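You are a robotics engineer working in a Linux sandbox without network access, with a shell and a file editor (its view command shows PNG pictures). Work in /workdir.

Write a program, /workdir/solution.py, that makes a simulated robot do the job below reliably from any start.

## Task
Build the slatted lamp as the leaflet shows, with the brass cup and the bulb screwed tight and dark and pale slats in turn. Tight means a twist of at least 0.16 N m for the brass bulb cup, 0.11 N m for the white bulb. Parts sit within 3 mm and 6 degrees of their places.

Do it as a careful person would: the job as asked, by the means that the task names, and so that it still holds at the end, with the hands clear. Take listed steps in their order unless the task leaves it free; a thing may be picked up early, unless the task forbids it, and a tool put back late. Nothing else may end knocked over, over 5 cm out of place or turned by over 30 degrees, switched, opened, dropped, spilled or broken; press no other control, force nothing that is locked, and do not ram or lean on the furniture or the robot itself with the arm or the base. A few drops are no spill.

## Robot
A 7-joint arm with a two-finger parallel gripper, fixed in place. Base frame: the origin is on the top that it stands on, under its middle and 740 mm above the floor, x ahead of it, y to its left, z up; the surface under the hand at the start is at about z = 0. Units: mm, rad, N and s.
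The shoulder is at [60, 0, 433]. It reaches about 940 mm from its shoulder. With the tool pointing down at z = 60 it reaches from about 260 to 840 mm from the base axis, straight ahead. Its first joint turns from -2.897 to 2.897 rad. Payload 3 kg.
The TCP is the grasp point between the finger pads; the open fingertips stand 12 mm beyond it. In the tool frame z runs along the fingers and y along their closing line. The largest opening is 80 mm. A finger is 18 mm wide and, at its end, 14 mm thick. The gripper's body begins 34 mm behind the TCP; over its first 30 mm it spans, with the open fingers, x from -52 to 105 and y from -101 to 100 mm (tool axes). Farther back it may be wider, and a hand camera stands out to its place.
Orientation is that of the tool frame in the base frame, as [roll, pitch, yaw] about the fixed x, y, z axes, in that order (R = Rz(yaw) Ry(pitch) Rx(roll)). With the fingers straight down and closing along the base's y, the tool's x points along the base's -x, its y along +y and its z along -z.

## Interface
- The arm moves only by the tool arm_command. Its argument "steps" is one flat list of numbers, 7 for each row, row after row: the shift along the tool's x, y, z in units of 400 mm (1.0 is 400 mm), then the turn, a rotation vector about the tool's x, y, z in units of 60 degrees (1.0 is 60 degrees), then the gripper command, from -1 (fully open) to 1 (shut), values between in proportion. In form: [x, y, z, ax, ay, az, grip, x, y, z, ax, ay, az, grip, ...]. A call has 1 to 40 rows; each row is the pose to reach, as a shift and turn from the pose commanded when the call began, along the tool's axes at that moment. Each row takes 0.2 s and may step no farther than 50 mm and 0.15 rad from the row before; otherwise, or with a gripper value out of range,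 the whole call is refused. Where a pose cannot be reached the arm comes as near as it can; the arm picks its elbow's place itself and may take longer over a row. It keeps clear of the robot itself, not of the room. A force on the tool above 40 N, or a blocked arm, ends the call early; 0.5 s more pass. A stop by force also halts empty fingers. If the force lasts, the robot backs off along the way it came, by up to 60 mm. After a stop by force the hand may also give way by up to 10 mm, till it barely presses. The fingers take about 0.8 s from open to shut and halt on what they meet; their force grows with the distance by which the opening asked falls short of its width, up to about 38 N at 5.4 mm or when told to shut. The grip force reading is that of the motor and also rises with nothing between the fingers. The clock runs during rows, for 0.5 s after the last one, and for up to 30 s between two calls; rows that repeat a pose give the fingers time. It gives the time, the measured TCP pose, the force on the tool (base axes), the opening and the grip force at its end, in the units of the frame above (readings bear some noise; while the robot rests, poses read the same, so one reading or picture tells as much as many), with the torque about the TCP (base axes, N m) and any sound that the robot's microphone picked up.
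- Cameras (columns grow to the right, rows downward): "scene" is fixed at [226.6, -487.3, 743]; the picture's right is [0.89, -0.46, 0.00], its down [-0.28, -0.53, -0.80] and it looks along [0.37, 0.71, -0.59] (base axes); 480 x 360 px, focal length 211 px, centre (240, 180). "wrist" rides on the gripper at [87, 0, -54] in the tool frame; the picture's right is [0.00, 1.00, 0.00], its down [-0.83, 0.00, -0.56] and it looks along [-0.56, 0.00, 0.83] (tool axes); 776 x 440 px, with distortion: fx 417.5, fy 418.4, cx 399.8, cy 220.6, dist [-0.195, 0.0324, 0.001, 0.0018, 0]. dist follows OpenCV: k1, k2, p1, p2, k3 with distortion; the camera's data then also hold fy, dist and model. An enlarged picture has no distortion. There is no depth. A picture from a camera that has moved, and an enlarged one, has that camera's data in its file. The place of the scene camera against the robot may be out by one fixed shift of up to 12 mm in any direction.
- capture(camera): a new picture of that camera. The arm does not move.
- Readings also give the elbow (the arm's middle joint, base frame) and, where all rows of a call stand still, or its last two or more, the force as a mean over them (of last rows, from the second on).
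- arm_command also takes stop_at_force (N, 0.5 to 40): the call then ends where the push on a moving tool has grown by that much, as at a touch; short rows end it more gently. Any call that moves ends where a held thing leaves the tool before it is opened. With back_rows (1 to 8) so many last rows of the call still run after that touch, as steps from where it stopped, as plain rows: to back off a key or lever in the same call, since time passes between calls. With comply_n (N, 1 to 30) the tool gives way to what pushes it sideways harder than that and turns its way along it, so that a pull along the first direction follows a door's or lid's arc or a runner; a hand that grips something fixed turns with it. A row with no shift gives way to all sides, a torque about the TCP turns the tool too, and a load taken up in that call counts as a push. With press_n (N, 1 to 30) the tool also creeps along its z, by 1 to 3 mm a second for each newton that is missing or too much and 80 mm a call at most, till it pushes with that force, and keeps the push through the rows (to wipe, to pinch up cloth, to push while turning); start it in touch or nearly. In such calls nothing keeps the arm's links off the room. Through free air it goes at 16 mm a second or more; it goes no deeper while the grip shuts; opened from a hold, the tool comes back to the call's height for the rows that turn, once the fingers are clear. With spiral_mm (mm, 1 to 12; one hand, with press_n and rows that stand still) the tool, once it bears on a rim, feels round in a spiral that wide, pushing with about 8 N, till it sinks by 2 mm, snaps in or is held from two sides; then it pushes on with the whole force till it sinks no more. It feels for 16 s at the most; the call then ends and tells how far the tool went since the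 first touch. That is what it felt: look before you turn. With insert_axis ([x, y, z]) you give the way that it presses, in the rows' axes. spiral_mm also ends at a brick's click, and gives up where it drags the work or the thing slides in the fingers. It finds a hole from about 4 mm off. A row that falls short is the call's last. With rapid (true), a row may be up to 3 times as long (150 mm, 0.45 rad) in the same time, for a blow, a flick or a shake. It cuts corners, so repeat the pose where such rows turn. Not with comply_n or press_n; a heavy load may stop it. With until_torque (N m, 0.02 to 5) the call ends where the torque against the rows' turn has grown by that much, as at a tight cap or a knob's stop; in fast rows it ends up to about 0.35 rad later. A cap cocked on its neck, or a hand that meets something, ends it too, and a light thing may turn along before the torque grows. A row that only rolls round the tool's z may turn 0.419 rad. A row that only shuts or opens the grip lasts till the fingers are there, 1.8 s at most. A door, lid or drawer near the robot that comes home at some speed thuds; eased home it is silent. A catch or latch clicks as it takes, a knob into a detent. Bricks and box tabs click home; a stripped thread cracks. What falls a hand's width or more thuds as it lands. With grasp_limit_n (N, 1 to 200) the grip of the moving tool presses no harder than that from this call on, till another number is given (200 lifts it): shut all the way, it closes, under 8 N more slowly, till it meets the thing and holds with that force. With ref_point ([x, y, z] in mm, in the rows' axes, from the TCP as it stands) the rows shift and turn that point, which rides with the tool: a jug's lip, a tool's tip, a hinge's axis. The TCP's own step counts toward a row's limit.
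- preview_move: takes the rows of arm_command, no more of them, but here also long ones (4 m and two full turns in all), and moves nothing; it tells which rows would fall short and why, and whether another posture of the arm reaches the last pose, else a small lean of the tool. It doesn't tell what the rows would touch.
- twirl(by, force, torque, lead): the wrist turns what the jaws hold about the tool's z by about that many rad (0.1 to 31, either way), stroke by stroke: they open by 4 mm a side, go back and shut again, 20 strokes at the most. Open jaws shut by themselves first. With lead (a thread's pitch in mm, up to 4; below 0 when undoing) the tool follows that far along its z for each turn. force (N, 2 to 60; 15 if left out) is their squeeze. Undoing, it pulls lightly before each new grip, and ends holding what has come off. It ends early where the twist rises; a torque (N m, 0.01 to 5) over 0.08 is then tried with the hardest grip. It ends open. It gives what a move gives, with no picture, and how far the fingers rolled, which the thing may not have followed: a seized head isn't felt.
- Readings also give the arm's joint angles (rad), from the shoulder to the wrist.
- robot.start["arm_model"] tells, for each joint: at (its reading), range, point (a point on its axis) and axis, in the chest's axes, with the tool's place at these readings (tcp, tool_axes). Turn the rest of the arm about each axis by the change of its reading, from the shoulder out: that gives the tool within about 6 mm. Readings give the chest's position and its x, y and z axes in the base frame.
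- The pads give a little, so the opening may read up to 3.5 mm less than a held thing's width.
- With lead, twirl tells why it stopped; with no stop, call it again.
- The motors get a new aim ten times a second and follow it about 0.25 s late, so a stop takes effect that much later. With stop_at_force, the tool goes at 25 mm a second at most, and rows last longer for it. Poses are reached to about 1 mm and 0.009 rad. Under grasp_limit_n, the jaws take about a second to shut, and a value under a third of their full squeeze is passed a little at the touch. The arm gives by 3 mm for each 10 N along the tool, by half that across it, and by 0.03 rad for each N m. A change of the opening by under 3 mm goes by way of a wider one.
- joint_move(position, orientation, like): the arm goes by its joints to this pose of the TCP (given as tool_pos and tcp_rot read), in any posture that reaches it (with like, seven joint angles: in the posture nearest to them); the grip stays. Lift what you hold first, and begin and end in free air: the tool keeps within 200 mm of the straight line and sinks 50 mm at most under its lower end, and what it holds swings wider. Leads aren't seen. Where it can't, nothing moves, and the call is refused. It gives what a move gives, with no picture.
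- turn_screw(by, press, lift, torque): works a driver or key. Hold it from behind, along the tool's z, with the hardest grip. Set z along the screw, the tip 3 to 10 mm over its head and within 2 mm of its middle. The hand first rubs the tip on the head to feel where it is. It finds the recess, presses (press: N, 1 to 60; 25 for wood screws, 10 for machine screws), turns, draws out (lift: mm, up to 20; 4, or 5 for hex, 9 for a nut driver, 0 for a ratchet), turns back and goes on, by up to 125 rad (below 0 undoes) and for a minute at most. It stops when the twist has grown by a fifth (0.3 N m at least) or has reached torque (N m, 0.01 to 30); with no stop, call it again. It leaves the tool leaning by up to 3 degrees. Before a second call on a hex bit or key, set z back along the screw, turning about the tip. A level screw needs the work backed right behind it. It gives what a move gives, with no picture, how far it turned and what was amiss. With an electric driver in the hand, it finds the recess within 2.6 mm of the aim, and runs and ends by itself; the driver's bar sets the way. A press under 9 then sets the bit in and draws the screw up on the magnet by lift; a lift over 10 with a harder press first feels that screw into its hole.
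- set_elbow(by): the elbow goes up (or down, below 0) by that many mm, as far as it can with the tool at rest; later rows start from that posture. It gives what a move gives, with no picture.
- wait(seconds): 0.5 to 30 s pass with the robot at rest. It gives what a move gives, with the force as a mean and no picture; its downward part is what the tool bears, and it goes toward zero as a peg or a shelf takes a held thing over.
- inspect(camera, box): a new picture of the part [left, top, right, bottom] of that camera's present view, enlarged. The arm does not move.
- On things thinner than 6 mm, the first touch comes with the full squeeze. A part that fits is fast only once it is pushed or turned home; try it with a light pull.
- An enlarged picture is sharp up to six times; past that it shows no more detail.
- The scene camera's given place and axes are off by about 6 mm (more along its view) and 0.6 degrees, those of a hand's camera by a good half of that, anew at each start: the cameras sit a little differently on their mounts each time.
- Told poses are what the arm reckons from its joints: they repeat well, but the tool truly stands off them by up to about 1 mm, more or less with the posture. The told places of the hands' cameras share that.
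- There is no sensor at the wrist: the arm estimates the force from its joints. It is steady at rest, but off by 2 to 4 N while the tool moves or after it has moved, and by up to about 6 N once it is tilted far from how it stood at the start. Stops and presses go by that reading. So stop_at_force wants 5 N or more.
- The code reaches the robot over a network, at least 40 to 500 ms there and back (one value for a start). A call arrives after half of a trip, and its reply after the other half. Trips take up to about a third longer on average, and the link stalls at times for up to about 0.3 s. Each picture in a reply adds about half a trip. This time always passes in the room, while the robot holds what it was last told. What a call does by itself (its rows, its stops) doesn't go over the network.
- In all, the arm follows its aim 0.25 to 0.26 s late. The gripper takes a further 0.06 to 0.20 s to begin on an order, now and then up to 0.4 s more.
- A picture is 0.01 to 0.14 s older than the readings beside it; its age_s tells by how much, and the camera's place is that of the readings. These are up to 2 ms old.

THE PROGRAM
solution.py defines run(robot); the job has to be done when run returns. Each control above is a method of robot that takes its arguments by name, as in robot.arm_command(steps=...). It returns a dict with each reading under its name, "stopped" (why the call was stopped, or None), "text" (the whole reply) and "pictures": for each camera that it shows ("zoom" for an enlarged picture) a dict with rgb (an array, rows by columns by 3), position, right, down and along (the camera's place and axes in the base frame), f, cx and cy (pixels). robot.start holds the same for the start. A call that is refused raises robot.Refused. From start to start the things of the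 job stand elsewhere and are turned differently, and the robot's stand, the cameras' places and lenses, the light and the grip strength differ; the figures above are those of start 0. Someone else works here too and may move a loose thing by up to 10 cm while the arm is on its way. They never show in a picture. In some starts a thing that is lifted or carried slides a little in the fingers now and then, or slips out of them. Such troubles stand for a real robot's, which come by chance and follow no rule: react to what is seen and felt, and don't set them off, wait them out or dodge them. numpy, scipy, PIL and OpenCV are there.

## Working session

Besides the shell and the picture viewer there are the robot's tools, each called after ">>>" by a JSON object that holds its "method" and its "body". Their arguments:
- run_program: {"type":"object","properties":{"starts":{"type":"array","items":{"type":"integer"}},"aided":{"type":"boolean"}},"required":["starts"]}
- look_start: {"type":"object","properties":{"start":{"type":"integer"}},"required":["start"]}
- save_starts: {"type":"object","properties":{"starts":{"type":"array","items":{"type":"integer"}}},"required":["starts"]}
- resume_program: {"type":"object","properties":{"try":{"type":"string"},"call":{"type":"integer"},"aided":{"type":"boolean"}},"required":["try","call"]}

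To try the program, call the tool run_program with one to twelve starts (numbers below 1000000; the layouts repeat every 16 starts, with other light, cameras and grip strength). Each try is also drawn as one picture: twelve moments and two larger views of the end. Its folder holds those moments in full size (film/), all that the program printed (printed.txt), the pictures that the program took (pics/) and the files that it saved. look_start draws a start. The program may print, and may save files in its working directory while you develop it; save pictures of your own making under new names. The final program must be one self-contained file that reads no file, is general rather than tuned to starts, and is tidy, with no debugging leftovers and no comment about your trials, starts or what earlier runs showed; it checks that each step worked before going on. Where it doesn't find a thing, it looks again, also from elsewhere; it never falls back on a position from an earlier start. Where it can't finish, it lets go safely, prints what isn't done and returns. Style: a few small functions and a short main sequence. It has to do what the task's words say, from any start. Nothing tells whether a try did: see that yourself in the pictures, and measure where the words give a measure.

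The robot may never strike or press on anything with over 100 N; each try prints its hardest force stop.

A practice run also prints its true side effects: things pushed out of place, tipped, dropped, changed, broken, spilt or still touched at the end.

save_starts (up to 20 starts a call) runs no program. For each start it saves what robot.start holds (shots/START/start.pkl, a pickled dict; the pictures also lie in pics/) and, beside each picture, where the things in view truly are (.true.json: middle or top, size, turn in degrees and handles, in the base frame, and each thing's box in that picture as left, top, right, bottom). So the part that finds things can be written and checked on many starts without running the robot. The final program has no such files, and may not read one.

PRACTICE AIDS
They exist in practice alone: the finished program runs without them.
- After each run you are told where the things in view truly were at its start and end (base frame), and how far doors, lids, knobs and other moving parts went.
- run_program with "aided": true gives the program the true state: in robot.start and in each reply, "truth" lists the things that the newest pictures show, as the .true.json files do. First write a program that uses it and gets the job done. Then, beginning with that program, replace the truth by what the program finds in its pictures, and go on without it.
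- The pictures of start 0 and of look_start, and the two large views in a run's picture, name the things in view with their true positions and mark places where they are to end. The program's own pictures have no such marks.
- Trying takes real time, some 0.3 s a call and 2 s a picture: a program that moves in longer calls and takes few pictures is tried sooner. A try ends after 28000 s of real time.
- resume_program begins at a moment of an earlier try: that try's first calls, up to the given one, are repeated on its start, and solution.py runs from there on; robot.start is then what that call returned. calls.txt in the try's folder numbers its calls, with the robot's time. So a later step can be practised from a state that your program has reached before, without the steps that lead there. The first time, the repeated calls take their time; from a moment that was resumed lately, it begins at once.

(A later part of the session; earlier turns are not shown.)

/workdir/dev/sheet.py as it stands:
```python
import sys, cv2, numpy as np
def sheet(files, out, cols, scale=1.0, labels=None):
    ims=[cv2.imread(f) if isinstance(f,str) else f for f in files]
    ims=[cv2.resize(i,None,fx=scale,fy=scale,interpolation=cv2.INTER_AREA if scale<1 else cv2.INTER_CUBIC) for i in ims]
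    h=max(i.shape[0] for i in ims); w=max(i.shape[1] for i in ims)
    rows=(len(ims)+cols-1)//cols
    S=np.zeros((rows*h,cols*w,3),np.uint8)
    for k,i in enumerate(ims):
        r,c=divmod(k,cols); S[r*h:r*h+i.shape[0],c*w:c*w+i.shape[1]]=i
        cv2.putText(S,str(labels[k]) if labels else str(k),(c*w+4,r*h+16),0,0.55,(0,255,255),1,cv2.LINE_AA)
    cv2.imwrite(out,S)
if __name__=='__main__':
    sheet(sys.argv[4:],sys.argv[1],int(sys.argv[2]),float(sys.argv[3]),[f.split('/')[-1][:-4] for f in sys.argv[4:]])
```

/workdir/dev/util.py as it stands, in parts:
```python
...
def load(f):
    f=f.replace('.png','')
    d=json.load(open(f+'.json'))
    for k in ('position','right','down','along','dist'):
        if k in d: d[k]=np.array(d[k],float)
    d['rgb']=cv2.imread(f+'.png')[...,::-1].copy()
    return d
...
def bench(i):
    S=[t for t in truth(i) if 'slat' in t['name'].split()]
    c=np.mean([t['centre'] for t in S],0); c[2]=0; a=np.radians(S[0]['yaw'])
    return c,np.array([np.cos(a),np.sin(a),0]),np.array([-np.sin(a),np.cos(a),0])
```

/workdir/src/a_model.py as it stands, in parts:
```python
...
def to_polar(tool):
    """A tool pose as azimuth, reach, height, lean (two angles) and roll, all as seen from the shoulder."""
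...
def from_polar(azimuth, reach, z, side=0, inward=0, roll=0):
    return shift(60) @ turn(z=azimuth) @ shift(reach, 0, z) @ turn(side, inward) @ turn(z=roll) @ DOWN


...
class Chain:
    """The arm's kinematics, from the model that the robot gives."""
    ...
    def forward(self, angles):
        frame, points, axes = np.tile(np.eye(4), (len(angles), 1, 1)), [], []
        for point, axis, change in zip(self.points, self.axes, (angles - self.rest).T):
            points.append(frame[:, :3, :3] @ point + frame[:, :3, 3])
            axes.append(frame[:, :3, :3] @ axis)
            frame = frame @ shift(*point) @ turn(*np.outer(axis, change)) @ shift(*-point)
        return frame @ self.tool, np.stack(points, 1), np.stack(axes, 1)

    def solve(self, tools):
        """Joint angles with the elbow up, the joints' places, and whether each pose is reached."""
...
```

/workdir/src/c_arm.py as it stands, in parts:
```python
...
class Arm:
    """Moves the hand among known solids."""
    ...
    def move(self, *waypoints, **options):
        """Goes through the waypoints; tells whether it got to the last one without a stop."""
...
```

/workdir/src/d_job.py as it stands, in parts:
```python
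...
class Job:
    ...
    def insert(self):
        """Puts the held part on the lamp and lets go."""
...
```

```bash
cd /workdir && cat dev/aid.py dev/util.py dev/leaf.py
```

```text
# ======== aided hooks
import pickle, traceback
np.set_printoptions(precision=1, suppress=True, linewidth=200)
LOG = []
def snap(self, tag, part=None, zoom=None):
    arm = self.arm
    if zoom is not None:
        r = self.robot.inspect(camera='wrist', box=zoom)
    elif getattr(self, '_at', None) is arm.reply:
        LOG[-1]['tag'] += '+' + tag; return self._truth
    else:
        r = self.robot.capture(camera='wrist')
    self._at, self._truth = arm.reply, r['truth']
    LOG.append(dict(tag=tag, part=part and part.name, clock=r['clock'], tool=arm.tool, held=arm.held and arm.held.name, hold=arm.hold, width=r['width'],
                    truth=r['truth'], zoom=zoom is not None, poses=[(p.name, p.mounted, p.pose) for p in self.parts], rack=self.rack))
    return r['truth']
def match(self, part, truth):
    c = (part.pose @ shift(z=part.height / 2))[:3, 3]
    L = [t for t in truth if (t['name'] == part.name if part.kind == 'slat' else t['name'].split()[-1] == part.kind)]
    return (min(L, key=lambda t: norm(t['centre'] - c)), c) if L else (None, c)
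def true_pose(t, part):
    return shift(*t['centre'][:2], t['foot_top_z'][0]) @ turn(z=np.radians(t['yaw']))
def survey(self):
    arm = self.arm; truth = self.robot.start['truth']
    away = arm.tool[:2, 3] - [-175, 172]
    if norm(away) < 330:
        print('escape', arm.move(shift(*away * 130 / norm(away), 80) @ arm.tool), arm.reply['joint angles'])
    a0 = np.clip(to_polar(arm.tool)[0], -.9, .9)
    for az, lean in ((.7, 0), (0, 0), (-.7, 0), (-.6, .55), (0, .55), (.6, .55)):
        if not arm.travel(from_polar(a0 + az, 360, 450, inward=lean), self.solids(), 420): print('no survey way', az, lean, arm.reply['joint angles'])
        truth = truth + snap(self, 'survey')
    S = {}
    for t in truth:
        k = t['name'].split()[-1]
        if k == 'slat': S[tuple(np.round(np.array(t['centre']) / 4))] = t
        elif k in self.part: self.part[k].pose = true_pose(t, self.part[k])
    for t in S.values():
        if all(norm(p.pose[:2, 3] - t['centre'][:2]) > 10 for p in self.slats):
            p = Part('slat', t['name']); p.pose = true_pose(t, p); self.slats.append(p)
    c = np.mean([p.pose[:3, 3] for p in self.slats], 0); self.rack = shift(*c[:2]) @ turn(z=np.radians(t['yaw']))
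    i = int(np.argmin([norm(np.array(f) - [*c[:2], *self.part['hub'].pose[:2, 3]]) for f in LAYOUTS])); self.leaflet = self.rack @ leaf(i)
    az, r = to_polar(self.foot.pose @ DOWN)[:2]
    for roll, y, z in ((-1.2, 0, 235), (-.3, 70, 270), (.6, 0, 235), (1.5, -70, 270), (2.4, 0, 235)):
        if not arm.travel(from_polar(az, r, z, roll=roll) @ shift(y=y), self.solids(), 240): print('no calib way', roll)
        snap(self, 'calib'); look_at_lamp(self)
    print('survey done', i, len(self.slats), arm.reply['clock'])
def look_at(self, part):
    t, c = match(self, part, snap(self, 'look', part))
    if t is None or t['tilt'] > 10: raise Mishap(f'{part.name} not seen upright {t}')
    d = t['centre'] - c
    if norm(d) > 2.5: print('  ##', self.arm.reply['clock'], part.name, 'moved', d)
    if norm(d) > 1: part.pose = shift(*d[:2]) @ part.pose
    if part is self.foot: self.set_lamp(part.pose)
def look_in_hand(self):
    arm = self.arm; part = arm.held
    t, c = match(self, part, snap(self, 'hand', part))
    if t is None: print('  in hand unseen'); return
    d = (t['centre'] - c) @ arm.tool[:3, :3]; mine = np.degrees(np.arccos(np.clip(part.pose[2, 2], -1, 1)))
    if norm(d) > 2 or abs(t['tilt'] - mine) > 2:
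        print('  ##', arm.reply['clock'], part.name, 'in hand off', d, 'tilt', t['tilt'], round(mine), 'w', arm.reply['width'])
        if part.kind == 'slat' and t['tilt'] > 1 and mine < 1:
            arm.hold = turn(y=np.sign(d[0]) * np.radians(t['tilt'])) @ arm.hold; part.pose = arm.tool @ arm.hold
            c = (part.pose @ shift(z=part.height / 2))[:3, 3]; d = (t['centre'] - c) @ arm.tool[:3, :3]
        arm.hold = shift(d[0], 0, d[2]) @ arm.hold; part.pose = arm.tool @ arm.hold
def look_at_lamp(self):
    truth = snap(self, 'lamp')
    t, c = match(self, self.foot, truth)
    if t is None: print('  foot unseen'); return
    d = t['centre'] - c
    if norm(d) > 3: print('  ##', self.arm.reply['clock'], 'foot moved', d)
    self.set_lamp(shift(*t['centre'][:2]) @ turn(z=np.radians(t['yaw'])))
    hub = self.part['hub']
    if hub.mounted:
        t, c = match(self, hub, truth)
        if t:
            P = true_pose(t, hub); a = rotvec(inv(hub.pose) @ P)[2]
            if any(s.mounted for s in self.slats) or getattr(self, '_hub', 0): P = P @ turn(z=-np.round(a / (np.pi / 4)) * np.pi / 4)
            self._hub = 1; hub.pose = P; hub.seat = inv(self.foot.pose) @ P
def check_seat(self, part):
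    look_at_lamp(self)
    t, c = match(self, part, snap(self, 'seat', part))
    print(self.arm.reply['clock'], part.name, 'seat', t and (t['centre'] - c, t['tilt']))
    if t is None or norm(t['centre'] - c) > 5:
        part.mounted = False
        if t: part.pose = true_pose(t, part)
        raise Mishap('not seated')
def recover(self):
    arm = self.arm
    print('  ## recover', arm.reply['clock'], arm.reply['stopped'], arm.reply.get('heard'), arm.tool[:3, 3], arm.reply['width'])
    arm.move(*climb(arm.tool, arm.tool[2, 3] + 60))
    if arm.held: return
    arm.reply = self.robot.wait(seconds=2); snap(self, 'recover')
    truth = self._truth + self.robot.capture(camera='scene')['truth']
    look_at_lamp(self)
    for part in self.parts:
        if part.mounted: continue
        t, c = match(self, part, truth)
        if t is None: print('   unseen', part.name); continue
        if part.kind == 'slat':
            others = [match(self, s, truth)[0] for s in self.slats if s is not part and s.pose is not None]
            if norm(t['centre'] - c) > 5:
                L = [u for u in truth if u['name'] == part.name and all(o is None or norm(np.subtract(u['centre'], o['centre'])) > 3 for o in others)]
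                if L: t = L[0]
        if norm(t['centre'] - c) > 3 or t['tilt'] > 5:
            print('  ## now', part.name, t['centre'], 'tilt', t['tilt'], 'yaw', t['yaw'], 'was', c)
            part.pose = true_pose(t, part)
            if t['tilt'] > 10 and not (t['tilt'] > 170 and part.kind in ('ball', 'disc', 'spool')): raise RuntimeError('fallen over')
def finish(self):
    self.arm.move(*climb(self.arm.tool, 380)); snap(self, 'end')
for f in (survey, look_at, look_in_hand, look_at_lamp, check_seat, recover, finish): setattr(Job, f.__name__, f)
_run = run
def run(robot):
    try: _run(robot)
    except Exception: print(traceback.format_exc()[-500:])
    pickle.dump(LOG, open('log.pkl', 'wb'))
LAYOUTS = [[396, 57, 664.0, 560.0], [240, 220, 80.0, 790.0], [220, -290, 729.0, -149.0], [290, -120, 676.0, 428.0], [680, 390, 80.0, 390.0], [170, -340, 827.0, -351.0], [396, 57, 712.0, 431.0], [220, -340, 757.0, -180.0], [270, -240, 852.0, -23.0], [630, 340, -7.0, 283.0], [240, 170, 156.0, 818.0], [396, -156, 739.0, 254.0], [780, 290, 234.0, 84.0], [170, -290, 622.0, -27.0], [220, -290, 812.0, -155.0], [220, -290, 848.0, -183.0]]
def leaf(i):
    u,v,a={0:(-394,126,0),4:(-410,105,0),2:(-428,140,0),3:(-364,90,-3),5:(-399,127,0),6:(-414,116,-3),7:(-437,122,0),8:(-422,104,-2),9:(-382,121,-1),10:(-410,101,7),11:(-412,106,0),12:(-376,129,0),13:(-420,77,-3)}.get(i%16,(-380,95,0))
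    return shift(u,v)@turn(z=np.radians(a))
import json, numpy as np, cv2, glob, os, pickle
np.set_printoptions(precision=2,suppress=True,linewidth=200)
def load(f):
    f=f.replace('.png','')
    d=json.load(open(f+'.json'))
    for k in ('position','right','down','along','dist'):
        if k in d: d[k]=np.array(d[k],float)
    d['rgb']=cv2.imread(f+'.png')[...,::-1].copy()
    return d
def proj(pic,P):
    d=np.asarray(P,float)-pic['position']
    z=d@pic['along']; x=d@pic['right']/z; y=d@pic['down']/z
    if 'dist' in pic:
        k1,k2,p1,p2,_=pic['dist']; r2=x*x+y*y; f=1+k1*r2+k2*r2*r2
        x,y=x*f+2*p1*x*y+p2*(r2+2*x*x), y*f+p1*(r2+2*y*y)+2*p2*x*y
    return np.stack([pic['cx']+pic['f']*x,pic['cy']+pic.get('fy',pic['f'])*y],-1)
def warp(pic,o,u,v,ur,vr,s):
    a,b=np.meshgrid(np.arange(ur[0],ur[1],1/s),np.arange(vr[1],vr[0],-1/s))
    P=np.array(o)+a[...,None]*np.array(u)+b[...,None]*np.array(v)
    uv=(proj(pic,P)-0.5).astype(np.float32)
    return cv2.remap(pic['rgb'],uv[...,0],uv[...,1],cv2.INTER_LINEAR)[...,::-1].copy()
def grid(im,ur,vr,s,st=5):
    ov=im.copy()
    for x in range(int(np.ceil(ur[0]/st))*st,int(ur[1])+1,st):
        cv2.line(ov,(int((x-ur[0])*s),0),(int((x-ur[0])*s),im.shape[0]),(255,255,0),1)
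    for y in range(int(np.ceil(vr[0]/st))*st,int(vr[1])+1,st):
        cv2.line(ov,(0,int((vr[1]-y)*s)),(im.shape[1],int((vr[1]-y)*s)),(255,255,0),1)
    im=cv2.addWeighted(im,.72,ov,.28,0)
    for x in range(int(np.ceil(ur[0]/st/2))*st*2,int(ur[1])+1,st*2): cv2.putText(im,str(x),(int((x-ur[0])*s)-6,im.shape[0]-4),0,.4,(0,255,255),1)
    for y in range(int(np.ceil(vr[0]/st/2))*st*2,int(vr[1])+1,st*2): cv2.putText(im,str(y),(2,int((vr[1]-y)*s)+4),0,.4,(0,255,255),1)
    return im
def side(f,c,ur,vr,s,st=5):
    p=load(f); d=np.array(c[:2])-p['position'][:2]; d/=np.linalg.norm(d)
    return grid(warp(p,[c[0],c[1],0],[d[1],-d[0],0],[0,0,1],ur,vr,s),ur,vr,s,st)
def truth(i):
    T={}
    for c in ['scene','wrist']:
        for t in json.load(open(f'/workdir/shots/{i}/pics/000_{c}.true.json'))['things']:
            T[(t['name'],tuple(t['centre']))]=t
    return list(T.values())
def bench(i):
    S=[t for t in truth(i) if 'slat' in t['name'].split()]
    c=np.mean([t['centre'] for t in S],0); c[2]=0; a=np.radians(S[0]['yaw'])
    return c,np.array([np.cos(a),np.sin(a),0]),np.array([-np.sin(a),np.cos(a),0])
def leaf(i):
    u,v,a={0:(-394,126,0),4:(-410,105,0),2:(-428,140,0),3:(-364,90,-3),5:(-399,127,0),6:(-414,116,-3),7:(-437,122,0),8:(-422,104,-2),9:(-382,121,-1),10:(-410,101,7),11:(-412,106,0),12:(-376,129,0),13:(-420,77,-3)}.get(i%16,(-380,95,0))
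    return shift(u,v)@turn(z=np.radians(a))
```

```bash
cd /workdir && python3 -c "
import pickle,numpy as np
np.set_printoptions(precision=2,suppress=True,linewidth=200)
for i in range(16):
    s=pickle.load(open(f'shots/{i}/start.pkl','rb'))
    print(i,np.array(s['tool_pos']),np.array(s['tcp_rot']),np.array(s['joint angles']),np.array(s['elbow']))
print(s.keys())
print(s['arm_model'])
"; ls runs; cat runs/019_start33/printed.txt | tail -20; cat runs/019_start33/calls.txt | head -20
```

```text
0 [479.4 288.9 297.1] [ 3.14  0.   -3.14] [ 0.58  0.08  0.03  2.35 -0.    0.71  0.6 ] [149.9  61.  740.8]
1 [ 98.8 442.1 300.1] [3.14 0.   3.14] [ 1.24 -0.1   0.24  2.56  0.04  0.67  1.46] [ 57.1  52.  755. ]
2 [ 443.1 -197.   297.9] [-3.14 -0.    3.14] [-0.47 -0.13 -0.    2.61 -0.    0.66 -0.47] [ 96.7 -18.8 756.9]
3 [359.3 316.4 351.9] [-3.14  0.   -3.14] [ 0.79 -0.23  0.03  2.54  0.01  0.82  0.81] [ 65.    8.  758.9]
4 [152.6 497.1 303.8] [-3.14  0.    3.14] [ 1.36  0.06  0.03  2.36 -0.    0.72  1.39] [ 79.   99.  743.8]
5 [ 349.2 -306.2  263.3] [ 3.14  0.   -3.14] [-0.81 -0.07 -0.    2.66  0.    0.55 -0.81] [102.  -44.8 754. ]
6 [245.9 451.2 318.3] [-3.14  0.   -3.14] [ 1.17 -0.02  0.01  2.41  0.    0.75  1.18] [ 89.9  72.  750. ]
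7 [ 393.1 -183.8  310.1] [-3.14  0.    3.14] [-0.49 -0.31 -0.02  2.75 -0.01  0.7  -0.5 ] [ 45.1   5.8 759.1]
8 [ 346.9 -270.8  298.6] [3.14 0.   3.14] [-0.74 -0.23 -0.02  2.72 -0.01  0.66 -0.75] [ 64.1  -6.2 760.2]
9 [122.2 536.4 309.6] [-3.14 -0.    3.14] [1.45 0.14 0.   2.23 0.   0.77 1.46] [ 74.8 125.1 734.9]
10 [-28.5 409.3 333.1] [3.14 0.   3.14] [ 0.92 -0.37  0.89  2.6   0.39  0.82  1.49] [-30.  -12.1 747.1]
11 [433.2 266.7 251.6] [-3.14  0.    3.14] [0.62 0.06 0.   2.54 0.   0.55 0.62] [142.1  59.  744.2]
12 [381.4 300.2 275. ] [-3.14  0.   -3.14] [ 0.73 -0.05  0.03  2.59  0.    0.6   0.75] [109.   46.  753.1]
13 [ 252.9 -365.6  258.4] [-3.14  0.    3.14] [-1.08 -0.07 -0.01  2.68 -0.    0.53 -1.09] [ 87. -52. 754.]
14 [ 461.  -151.1  293. ] [-3.14  0.    3.14] [ 0.71 -0.26 -1.11  2.6  -0.37  0.69 -0.09] [ 74.1 -85.  748.2]
15 [ 420.6 -210.4  263.8] [ 3.14  0.   -3.14] [-0.51 -0.08 -0.02  2.67 -0.    0.55 -0.53] [109.8 -30.  754. ]
dict_keys(['stopped', 'text', 'clock', 'tool_pos', 'tcp_rot', 'wrist_force', 'ft_torque', 'width', 'grip_force', 'joint angles', 'elbow', 'chest position', 'chest axes', 'pictures', 'arm_model'])
{'at': [-0.50754, -0.07767, -0.02112, 2.66704, -0.00332, 0.55205, -0.52552], 'range': [[-2.86234, 2.86234], [-1.72788, 1.72788], [-2.86234, 2.86234], [0.10472, 3.03687], [-2.86234, 2.86234], [-0.57596, 3.12414], [-3.64774, 2.07694]], 'point': [[60.0, 0.0, 0.0], [60.0, 0.0, 0.0], [38.6, 11.9, 315.1], [109.6, -29.6, 321.5], [344.4, -166.2, 37.8], [344.4, -166.2, 37.8], [420.5, -210.4, -69.2]], 'axis': [[0.0, 0.0, 1.0], [0.486, 0.8739, 0.0], [-0.0677, 0.0377, 0.997], [0.5044, 0.8635, 0.0016], [0.4536, -0.2633, -0.8514], [0.502, 0.8649, -0.0001], [0.0, -0.0001, -1.0]], 'slides': [False, False, False, False, False, False, False], 'tcp': [420.5, -210.4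, -169.2], 'tool_axes': [[-1.0, 0.0004, 0.0], [0.0005, 1.0, -0.0001], [0.0, -0.0001, -1.0]]}
002_start1
003_start8
004_start2
005_start0
006_start2
007_start2
008_start2
009_start2
010_start2
011_start16
011_start17
011_start18
011_start19
011_start20
011_start21
011_start22
011_start23
012_start24
012_start25
012_start26
012_start27
012_start28
012_start29
012_start30
012_start31
012_start33
012_start36
013_start33
014_start33
015_start1
015_start16
016_start10
017_start10
017_start3
018_start3
019_start33
019_start41
019_start42
019_start44
escape False [0.346, -1.522, 1.248, 2.512, 1.278, 1.719, 0.946]
no survey way 0.7 0 [0.347, -1.522, 1.248, 2.512, 1.278, 1.719, 0.946]
         ~~~~^^^^^^^
  File "solution.py", line 616, in run
    job.survey()
    ~~~~~~~~~~^^
  File "solution.py", line 657, in survey
    truth = truth + snap(self, 'survey')
                    ~~~~^^^^^^^^^^^^^^^^
  File "solution.py", line 640, in snap
    LOG.append(dict(tag=tag, part=part and part.name, clock=r['clock'], tool=arm.tool, held=arm.held and arm.held.name, hold=arm.hold, width=r['width'],
                                                            ~^^^^^^^^^
KeyError: 'clock'

1 2.2 s arm_command
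2 3.1 s set_elbow
3 3.4 s preview_move
4 3.5 s capture
```

>>> {"method": "save_starts", "body": {"starts": [49,65,81,97,113,129,58,74,90,106,52,68,57,73,62,78,61,77,54,70]}}

```text
shots/49: start.pkl, pics/000_scene.true.json, pics/000_wrist.true.json
shots/65: start.pkl, pics/000_scene.true.json, pics/000_wrist.true.json
shots/81: start.pkl, pics/000_scene.true.json, pics/000_wrist.true.json
shots/97: start.pkl, pics/000_scene.true.json, pics/000_wrist.true.json
shots/113: start.pkl, pics/000_scene.true.json, pics/000_wrist.true.json
shots/129: start.pkl, pics/000_scene.true.json, pics/000_wrist.true.json
shots/58: start.pkl, pics/000_scene.true.json, pics/000_wrist.true.json
shots/74: start.pkl, pics/000_scene.true.json, pics/000_wrist.true.json
shots/90: start.pkl, pics/000_scene.true.json, pics/000_wrist.true.json
shots/106: start.pkl, pics/000_scene.true.json, pics/000_wrist.true.json
shots/52: start.pkl, pics/000_scene.true.json, pics/000_wrist.true.json
shots/68: start.pkl, pics/000_scene.true.json, pics/000_wrist.true.json
shots/57: start.pkl, pics/000_scene.true.json, pics/000_wrist.true.json
shots/73: start.pkl, pics/000_scene.true.json, pics/000_wrist.true.json
shots/62: start.pkl, pics/000_scene.true.json, pics/000_wrist.true.json
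shots/78: start.pkl, pics/000_scene.true.json, pics/000_wrist.true.json
shots/61: start.pkl, pics/000_scene.true.json, pics/000_wrist.true.json
shots/77: start.pkl, pics/000_scene.true.json, pics/000_wrist.true.json
shots/54: start.pkl, pics/000_scene.true.json, pics/000_wrist.true.json
shots/70: start.pkl, pics/000_scene.true.json, pics/000_wrist.true.json
```

```bash
cd /workdir && python3 -c "
import pickle,numpy as np,os,sys
sys.path.insert(0,'dev')
from util import *
np.set_printoptions(precision=2,suppress=True,linewidth=200)
for i in sorted(map(int,os.listdir('shots')),key=lambda i:(i%16,i)):
    if i%16 not in (1,10,4,9,14,13,6): continue
    s=pickle.load(open(f'shots/{i}/start.pkl','rb'))
    try: c=bench(i)[0][:2].round()
    except Exception: c=None
    print(i%16,i,np.array(s['tool_pos']).round(),np.array(s['joint angles']),c, np.array(s['pictures']['scene']['position']).round())
"
```

```text
1 1 [ 99. 442. 300.] [ 1.24 -0.1   0.24  2.56  0.04  0.67  1.46] [240. 220.] [396. 643. 578.]
1 49 [190. 445. 287.] [ 1.26 -0.01  0.02  2.5  -0.    0.65  1.29] [240. 220.] [ 393. -491.  740.]
1 65 [-104.  486.  273.] [ 2.25  0.15 -0.35  2.35  0.09  0.66  1.83] [240. 220.] [394. 644. 738.]
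1 81 [137. 409. 290.] [ 1.35 -0.15  0.04  2.66  0.01  0.63  1.38] [240. 220.] [396. 643. 578.]
1 97 [377. 281. 281.] [ 0.67 -0.11  0.06  2.64  0.01  0.61  0.72] [240. 220.] [ 52. 644. 737.]
1 113 [248. 464. 352.] [ 1.16 -0.04  0.02  2.33  0.    0.84  1.19] [240. 220.] [ 54. 643. 578.]
1 129 [366. 319. 314.] [ 0.78 -0.13  0.03  2.56  0.01  0.71  0.8 ] [240. 220.] [ 57. 648. 737.]
4 4 [153. 497. 304.] [ 1.36  0.06  0.03  2.36 -0.    0.72  1.39] [680. 390.] [400. 640. 739.]
4 52 [428. 280. 339.] [ 0.59 -0.12  0.06  2.47  0.01  0.79  0.64] [680. 390.] [221. 642. 738.]
4 68 [446. 339. 330.] [0.71 0.03 0.01 2.31 0.   0.8  0.72] [680. 390.] [221. 643. 737.]
6 6 [246. 451. 318.] [ 1.17 -0.02  0.01  2.41  0.    0.75  1.18] [396.  57.] [  63. -640.  747.]
6 54 [103. 544. 300.] [ 1.5   0.17 -0.01  2.22  0.    0.75  1.49] [396.  57.] [ 228. -639.  742.]
6 70 [485.  -4. 268.] [ 0.21 -0.07 -0.22  2.64 -0.03  0.57  0.01] [396.  57.] [406. 494. 738.]
9 9 [122. 536. 310.] [1.45 0.14 0.   2.23 0.   0.77 1.46] [630. 340.] [397. 500. 736.]
9 57 [518. 178. 250.] [0.37 0.14 0.   2.43 0.   0.58 0.37] [630. 340.] [398. 496. 736.]
9 73 [128. 485. 333.] [ 1.39 -0.04  0.04  2.39  0.    0.79  1.43] [630. 340.] [401. 642. 738.]
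10 10 [-28. 409. 333.] [ 0.92 -0.37  0.89  2.6   0.39  0.82  1.49] [240. 170.] [392. 499. 738.]
10 58 [484. 280. 328.] [0.57 0.02 0.01 2.33 0.   0.79 0.58] [240. 170.] [ 55. 643. 738.]
10 74 [241. 354. 256.] [ 1.09 -0.11  0.01  2.73  0.    0.52  1.1 ] [240. 170.] [ 55. 645. 577.]
10 90 [313. 286. 255.] [ 0.82 -0.15  0.03  2.78  0.01  0.51  0.84] [240. 170.] [ 53. 495. 577.]
10 106 [ 19. 545. 351.] [ 1.68  0.09 -0.03  2.17  0.    0.88  1.64] [240. 170.] [388. 646. 581.]
13 13 [ 253. -366.  258.] [-1.08 -0.07 -0.01  2.68 -0.    0.53 -1.09] [ 170. -290.] [403. 487. 581.]
13 61 [  97. -475.  278.] [-1.48  0.04 -0.01  2.47  0.    0.64 -1.49] [ 170. -290.] [400. 486. 583.]
13 77 [ 149. -393.  328.] [-1.34 -0.28 -0.    2.67 -0.    0.75 -1.35] [ 170. -290.] [ 394. -496.  578.]
14 14 [ 461. -151.  293.] [ 0.71 -0.26 -1.11  2.6  -0.37  0.69 -0.09] [ 220. -290.] [ 224. -497.  736.]
14 62 [480. -67. 267.] [ 0.7  -0.1  -0.88  2.64 -0.14  0.57 -0.05] [ 220. -290.] [ 396. -495.  737.]
14 78 [ 290. -452.  263.] [-1.1   0.15 -0.    2.37  0.    0.62 -1.1 ] [ 220. -290.] [406. 636. 584.]
```

```bash
cd /workdir && cat > dev/t2.py <<'E'
def run(robot):
    arm = Arm(robot)
    az, reach, z, _, _, roll = to_polar(arm.tool)
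    print('start', arm.reply['joint angles'])
    print('up', arm.move(from_polar(az, reach, max(z, 330), roll=roll)), arm.reply['joint angles'], arm.reply['tool_pos'])
    goal = from_polar(np.clip(az, -1.2, 1.2), 360, 450)
    like = arm.chain.solve(goal[None])[0][0]
    try:
        r = robot.joint_move(position=goal[:3, 3].tolist(), orientation=Rotation.from_matrix(goal[:3, :3]).as_euler('xyz').tolist(), like=like.tolist())
        print(r['text'], like.round(2))
    except robot.Refused as e:
        print('refused', e)
    r = robot.capture(camera='wrist'); print(r.keys(), r['text'][:200])
E
cat src/a_model.py src/c_arm.py dev/t2.py > solution.py
```

```text
(no output)
```

>>> {"method": "run_program", "body": {"starts": [33,65], "aided": true}}

```text
start 33: the program ran to its end; ended at 1 s after 3 calls; force stops 0; side effects: none; picture: runs/021_start33/film.png
truly, at the start (base frame, mm): weighted lamp foot middle [47.0, 460.0, 94.0], turned -130.0 degrees; walnut cone middle [351.0, 304.0, 14.0], turned 2.0 degrees; maple ball middle [350.0, 525.0, 20.0], turned 139.0 degrees; red disc middle [86.0, 612.0, 8.0], turned 41.0 degrees; cherry spool middle [199.0, 798.0, 16.0], turned -10.0 degrees; slotted hub middle [80.0, 790.0, 12.0], turned 64.0 degrees; walnut slat middle [205.0, 310.0, 62.0], turned -90.0 degrees; maple slat middle [205.0, 190.0, 62.0], turned -90.0 degrees; walnut slat middle [275.0, 250.0, 62.0], turned -90.0 degrees; maple slat middle [205.0, 250.0, 62.0], turned -90.0 degrees; walnut slat middle [205.0, 130.0, 62.0], turned -90.0 degrees; maple slat middle [275.0, 310.0, 62.0], turned -90.0 degrees; walnut slat middle [275.0, 190.0, 62.0], turned -90.0 degrees; maple slat middle [275.0, 130.0, 62.0],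 turned -90.0 degrees; brass bulb cup middle [231.0, 514.0, 24.0], turned -48.0 degrees; white bulb middle [193.0, 444.0, 40.0], turned -16.0 degrees
truly, at the end (base frame, mm): weighted lamp foot middle [47.0, 460.0, 94.0], turned -130.0 degrees; walnut cone middle [351.0, 304.0, 14.0], turned 2.0 degrees; maple ball middle [350.0, 525.0, 20.0], turned 139.0 degrees; red disc middle [86.0, 612.0, 8.0], turned 41.0 degrees; cherry spool middle [199.0, 798.0, 16.0], turned -10.0 degrees; slotted hub middle [80.0, 790.0, 12.0], turned 64.0 degrees; walnut slat middle [205.0, 310.0, 62.0], turned -90.0 degrees; maple slat middle [205.0, 190.0, 62.0], turned -90.0 degrees; walnut slat middle [275.0, 250.0, 62.0], turned -90.0 degrees; maple slat middle [205.0, 250.0, 62.0], turned -90.0 degrees; walnut slat middle [205.0, 130.0, 62.0], turned -90.0 degrees; maple slat middle [275.0, 310.0, 62.0], turned -90.0 degrees; walnut slat middle [275.0, 190.0, 62.0], turned -90.0 degrees; maple slat middle [275.0, 130.0, 62.0], turned -90.0 degrees; brass bulb cup middle [231.0, 514.0, 24.0], turned -48.0 degrees; white bulb middle [193.0, 444.0, 40.0], turned -16.0 degrees
start [0.874, -0.874, 1.213, 2.754, 0.972, 1.056, 1.293]
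up True [0.908, -0.916, 1.126, 2.733, 0.913, 1.133, 1.312] [-86.5, 324.4, 330.0]
refused it found no way there; nothing moved
dict_keys(['stopped', 'text', 'taken', 'truth', 'pictures']) taken

start 65: the program ran to its end; ended at 5 s after 3 calls; force stops 0; side effects: none; picture: runs/021_start65/film.png
truly, at the start (base frame, mm): weighted lamp foot middle [47.0, 460.0, 94.0], turned -130.0 degrees; walnut cone middle [351.0, 304.0, 14.0], turned 2.0 degrees; maple ball middle [350.0, 525.0, 20.0], turned 139.0 degrees; red disc middle [86.0, 612.0, 8.0], turned 41.0 degrees; cherry spool middle [199.0, 798.0, 16.0], turned -10.0 degrees; slotted hub middle [80.0, 790.0, 12.0], turned 64.0 degrees; walnut slat middle [205.0, 310.0, 62.0], turned -90.0 degrees; maple slat middle [205.0, 190.0, 62.0], turned -90.0 degrees; walnut slat middle [275.0, 250.0, 62.0], turned -90.0 degrees; maple slat middle [205.0, 250.0, 62.0], turned -90.0 degrees; walnut slat middle [205.0, 130.0, 62.0], turned -90.0 degrees; maple slat middle [275.0, 310.0, 62.0], turned -90.0 degrees; walnut slat middle [275.0, 190.0, 62.0], turned -90.0 degrees; maple slat middle [275.0, 130.0, 62.0], turned -90.0 degrees; brass bulb cup middle [231.0, 514.0, 24.0], turned -48.0 degrees; white bulb middle [193.0, 444.0, 40.0], turned -16.0 degrees
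truly, at the end (base frame, mm): weighted lamp foot middle [47.0, 460.0, 94.0], turned -130.0 degrees; walnut cone middle [351.0, 304.0, 14.0], turned 2.0 degrees; maple ball middle [350.0, 525.0, 20.0], turned 139.0 degrees; red disc middle [86.0, 612.0, 8.0], turned 41.0 degrees; cherry spool middle [199.0, 798.0, 16.0], turned -10.0 degrees; slotted hub middle [80.0, 790.0, 12.0], turned 64.0 degrees; walnut slat middle [205.0, 310.0, 62.0], turned -90.0 degrees; maple slat middle [205.0, 190.0, 62.0], turned -90.0 degrees; walnut slat middle [275.0, 250.0, 62.0], turned -90.0 degrees; maple slat middle [205.0, 250.0, 62.0], turned -90.0 degrees; walnut slat middle [205.0, 130.0, 62.0], turned -90.0 degrees; maple slat middle [275.0, 310.0, 62.0], turned -90.0 degrees; walnut slat middle [275.0, 190.0, 62.0], turned -90.0 degrees; maple slat middle [275.0, 130.0, 62.0], turned -90.0 degrees; brass bulb cup middle [231.0, 514.0, 24.0], turned -48.0 degrees; white bulb middle [193.0, 444.0, 40.0], turned -16.0 degrees
start [2.253, 0.15, -0.354, 2.346, 0.087, 0.658, 1.834]
up True [2.243, 0.033, -0.347, 2.313, 0.017, 0.798, 1.883] [-103.7, 486.1, 330.1]
clock: 4.6
tool_pos: [190.6, 335.4, 450.1]
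tcp_rot: [3.141, -0.002, -1.942]
wrist_force: [-0.3, 0.0, -1.6]
ft_torque: [0.01, 0.09, 0.06]
width: 80.1
grip_force: 0.0
joint angles: [1.176, -0.604, 0.021, 2.599, 0.014, 1.15, -0.012]
elbow: [16.0, -102.1, 740.0]
chest position: [0.2, 0.0, 433.1]
chest axes: [[1.0, 0.0, 0.0], [0.0, 1.0, 0.0], [0.0, 0.0, 1.0]] [ 1.2  -0.61  0.    2.6   0.    1.15  0.  ]
dict_keys(['stopped', 'text', 'taken', 'truth', 'pictures']) taken
```

```bash
cd /workdir && cat > dev/t2.py <<'E'
def run(robot):
    arm = Arm(robot)
    az, reach, z, _, _, roll = to_polar(arm.tool)
    goal = from_polar(np.clip(az, -1.2, 1.2), 360, 450)
    like = arm.chain.solve(goal[None])[0][0]
    for k in range(5):
        print('up', arm.move(from_polar(az, reach + 35 * k, 330, roll=roll)), arm.reply['joint angles'], arm.reply['tool_pos'])
        try:
            r = robot.joint_move(position=goal[:3, 3].tolist(), orientation=Rotation.from_matrix(goal[:3, :3]).as_euler('xyz').tolist(), like=like.tolist())
            print(r['joint angles'], r['clock'], like.round(2)); break
        except robot.Refused as e:
            print('refused', e)
E
cat src/a_model.py src/c_arm.py dev/t2.py > solution.py
```

```text
(no output)
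```

>>> {"method": "run_program", "body": {"starts": [33], "aided": true}}

```text
start 33: the program ran to its end; ended at 5 s after 10 calls; force stops 0; side effects: none; picture: runs/022_start33/film.png
truly, at the start (base frame, mm): weighted lamp foot middle [47.0, 460.0, 94.0], turned -130.0 degrees; walnut cone middle [351.0, 304.0, 14.0], turned 2.0 degrees; maple ball middle [350.0, 525.0, 20.0], turned 139.0 degrees; red disc middle [86.0, 612.0, 8.0], turned 41.0 degrees; cherry spool middle [199.0, 798.0, 16.0], turned -10.0 degrees; slotted hub middle [80.0, 790.0, 12.0], turned 64.0 degrees; walnut slat middle [205.0, 310.0, 62.0], turned -90.0 degrees; maple slat middle [205.0, 190.0, 62.0], turned -90.0 degrees; walnut slat middle [275.0, 250.0, 62.0], turned -90.0 degrees; maple slat middle [205.0, 250.0, 62.0], turned -90.0 degrees; walnut slat middle [205.0, 130.0, 62.0], turned -90.0 degrees; maple slat middle [275.0, 310.0, 62.0], turned -90.0 degrees; walnut slat middle [275.0, 190.0, 62.0], turned -90.0 degrees; maple slat middle [275.0, 130.0, 62.0], turned -90.0 degrees; brass bulb cup middle [231.0, 514.0, 24.0], turned -48.0 degrees; white bulb middle [193.0, 444.0, 40.0], turned -16.0 degrees
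truly, at the end (base frame, mm): weighted lamp foot middle [47.0, 460.0, 94.0], turned -130.0 degrees; walnut cone middle [351.0, 304.0, 14.0], turned 2.0 degrees; maple ball middle [350.0, 525.0, 20.0], turned 139.0 degrees; red disc middle [86.0, 612.0, 8.0], turned 41.0 degrees; cherry spool middle [199.0, 798.0, 16.0], turned -10.0 degrees; slotted hub middle [80.0, 790.0, 12.0], turned 64.0 degrees; walnut slat middle [205.0, 310.0, 62.0], turned -90.0 degrees; maple slat middle [205.0, 190.0, 62.0], turned -90.0 degrees; walnut slat middle [275.0, 250.0, 62.0], turned -90.0 degrees; maple slat middle [205.0, 250.0, 62.0], turned -90.0 degrees; walnut slat middle [205.0, 130.0, 62.0], turned -90.0 degrees; maple slat middle [275.0, 310.0, 62.0], turned -90.0 degrees; walnut slat middle [275.0, 190.0, 62.0], turned -90.0 degrees; maple slat middle [275.0, 130.0, 62.0], turned -90.0 degrees; brass bulb cup middle [231.0, 514.0, 24.0], turned -48.0 degrees; white bulb middle [193.0, 444.0, 40.0], turned -16.0 degrees
up True [0.908, -0.918, 1.124, 2.733, 0.911, 1.134, 1.312] [-86.6, 324.4, 330.8]
refused it found no way there; nothing moved
up True [0.73, -0.96, 1.251, 2.618, 0.988, 1.196, 1.265] [-100.6, 356.3, 329.0]
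refused it found no way there; nothing moved
up True [0.572, -1.031, 1.34, 2.498, 1.059, 1.276, 1.232] [-115.0, 389.6, 330.4]
refused it found no way there; nothing moved
up True [0.45, -1.107, 1.398, 2.388, 1.129, 1.349, 1.211] [-129.6, 419.7, 330.0]
refused it found no way there; nothing moved
up True [0.347, -1.082, 1.457, 2.274, 1.127, 1.342, 1.237] [-144.4, 452.3, 329.8]
refused it found no way there; nothing moved
```

View /workdir/runs/022_start33/film.png

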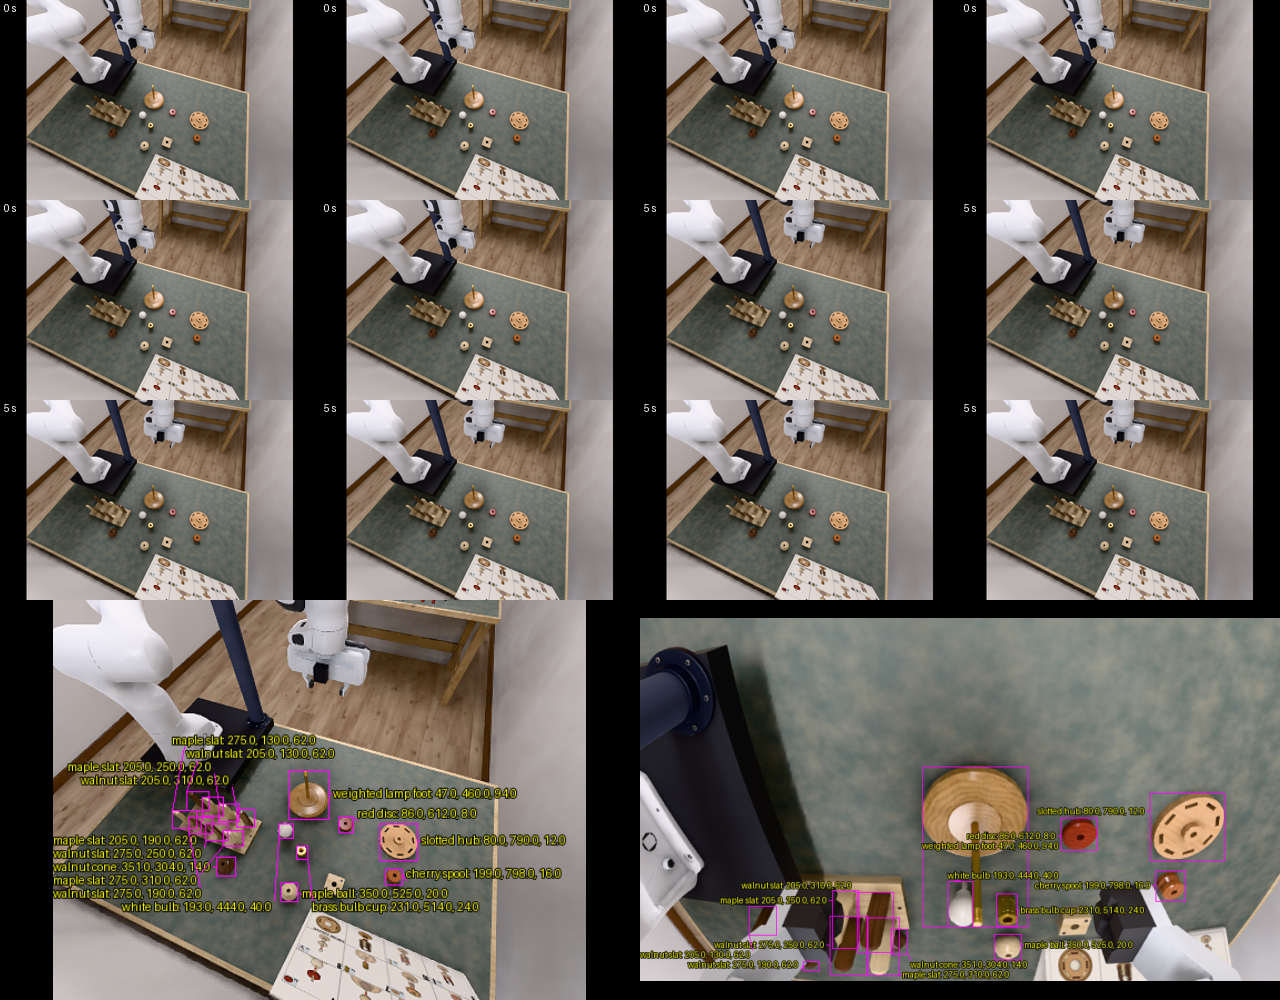

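```bash
cd /workdir && cat > /tmp/k.py <<'E'
import pickle
exec(open('src/a_model.py').read())
np.set_printoptions(precision=0,suppress=True,linewidth=200)
s=pickle.load(open('shots/1/start.pkl','rb')); c=Chain(s)
for q in ([0.874,-0.874,1.213,2.754,0.972,1.056,1.293],[0.73,-0.96,1.251,2.618,0.988,1.196,1.265],[0.347,-1.082,1.457,2.274,1.127,1.342,1.237],[0.346,-1.522,1.248,2.512,1.278,1.719,0.946],[2.25,.15,-.35,2.35,.09,.66,1.83],[0.92,-0.37,0.89,2.6,0.39,0.82,1.49]):
    T,P,A=c.forward(np.array([q])); print(P[0,2:].ravel(),T[0,:3,3])
E
python3 /tmp/k.py; ls runs/022_start33/film
```

```text
[ -95. -186.  636. -143. -122.  658. -110.  240.  509. -110.  240.  509.  -86.  325.  402.] [-86. 325. 302.]
[-133. -173.  614. -174. -104.  636. -128.  273.  536. -128.  273.  536. -101.  357.  429.] [-101.  356.  329.]
[-202.  -95.  581. -226.  -16.  590. -172.  369.  537. -172.  369.  537. -144.  453.  430.] [-144.  453.  330.]
[-237. -107.  448. -262.  -33.  475. -106.  318.  555. -106.  318.  555.  -55.  390.  448.] [-55. 390. 348.]
[  30.   37.  746.    4.  114.  734.  -81.  400.  479.  -81.  400.  479. -104.  484.  371.] [-104.  484.  271.]
[ -9. -91. 728. -31. -13. 746. -39. 321. 541. -39. 321. 541. -32. 409. 434.] [-32. 409. 334.]
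00_0s.png
01_0s.png
02_0s.png
03_0s.png
04_0s.png
05_0s.png
06_5s.png
07_5s.png
08_5s.png
09_5s.png
10_5s.png
11_5s.png
```

View /workdir/runs/022_start33/film/11_5s.png

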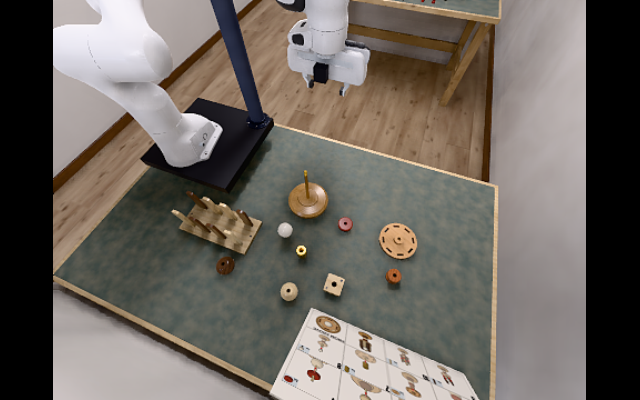

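```bash
cd /workdir && python3 dev/sheet.py dev/s.png 4 0.8 shots/{49,65,97,113,106,70,61,78}/pics/000_scene.png
```

```text
(no output)
```

View /workdir/dev/s.png

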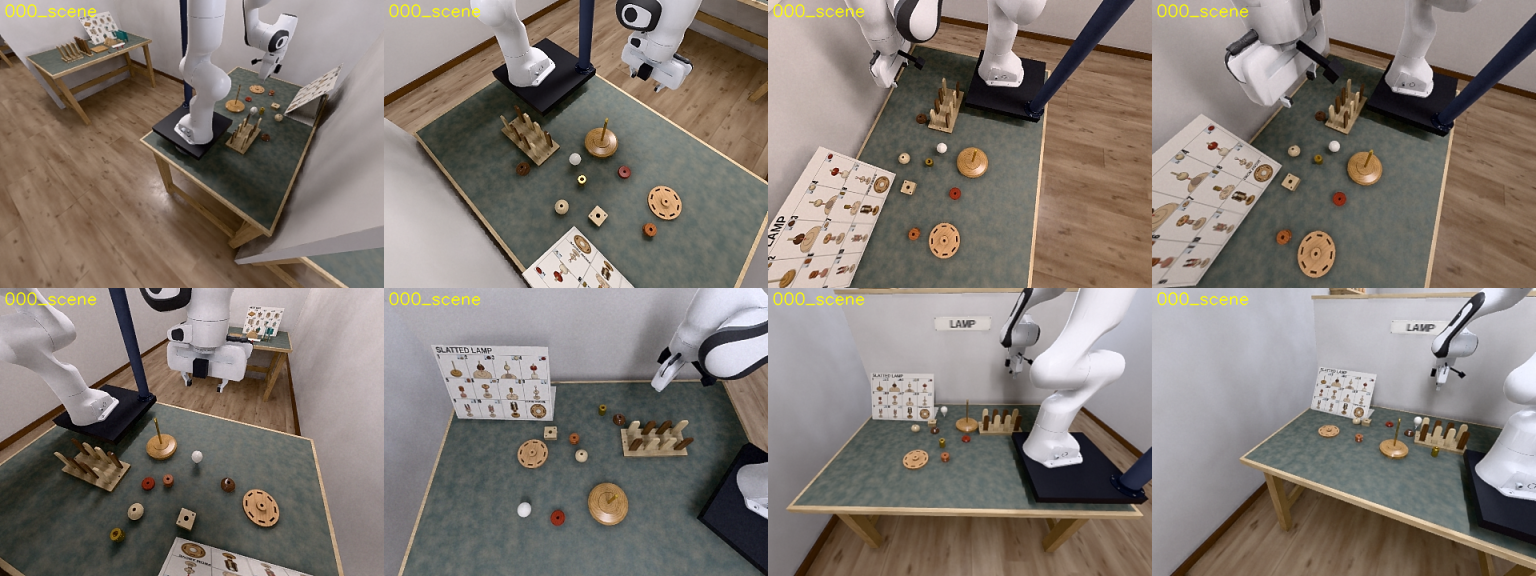

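```bash
cd /workdir && cat > dev/t2.py <<'E'
def run(robot):
    arm = Arm(robot)
    az, reach, z, _, _, roll = to_polar(arm.tool)
    goal = from_polar(np.clip(az, -1.0, 1.0), 360, 450)
    like = arm.chain.solve(goal[None])[0][0]
    for k in range(1, 6):
        print('up', arm.move(from_polar(az - .25 * k, reach, 330, roll=roll + .25 * k)), arm.reply['joint angles'], arm.reply['tool_pos'])
        try:
            r = robot.joint_move(position=goal[:3, 3].tolist(), orientation=Rotation.from_matrix(goal[:3, :3]).as_euler('xyz').tolist(), like=like.tolist())
            print(r['joint angles'], r['clock'], like.round(2)); break
        except robot.Refused as e:
            print('refused', e)
E
cat src/a_model.py src/c_arm.py dev/t2.py > solution.py
```

```text
(no output)
```

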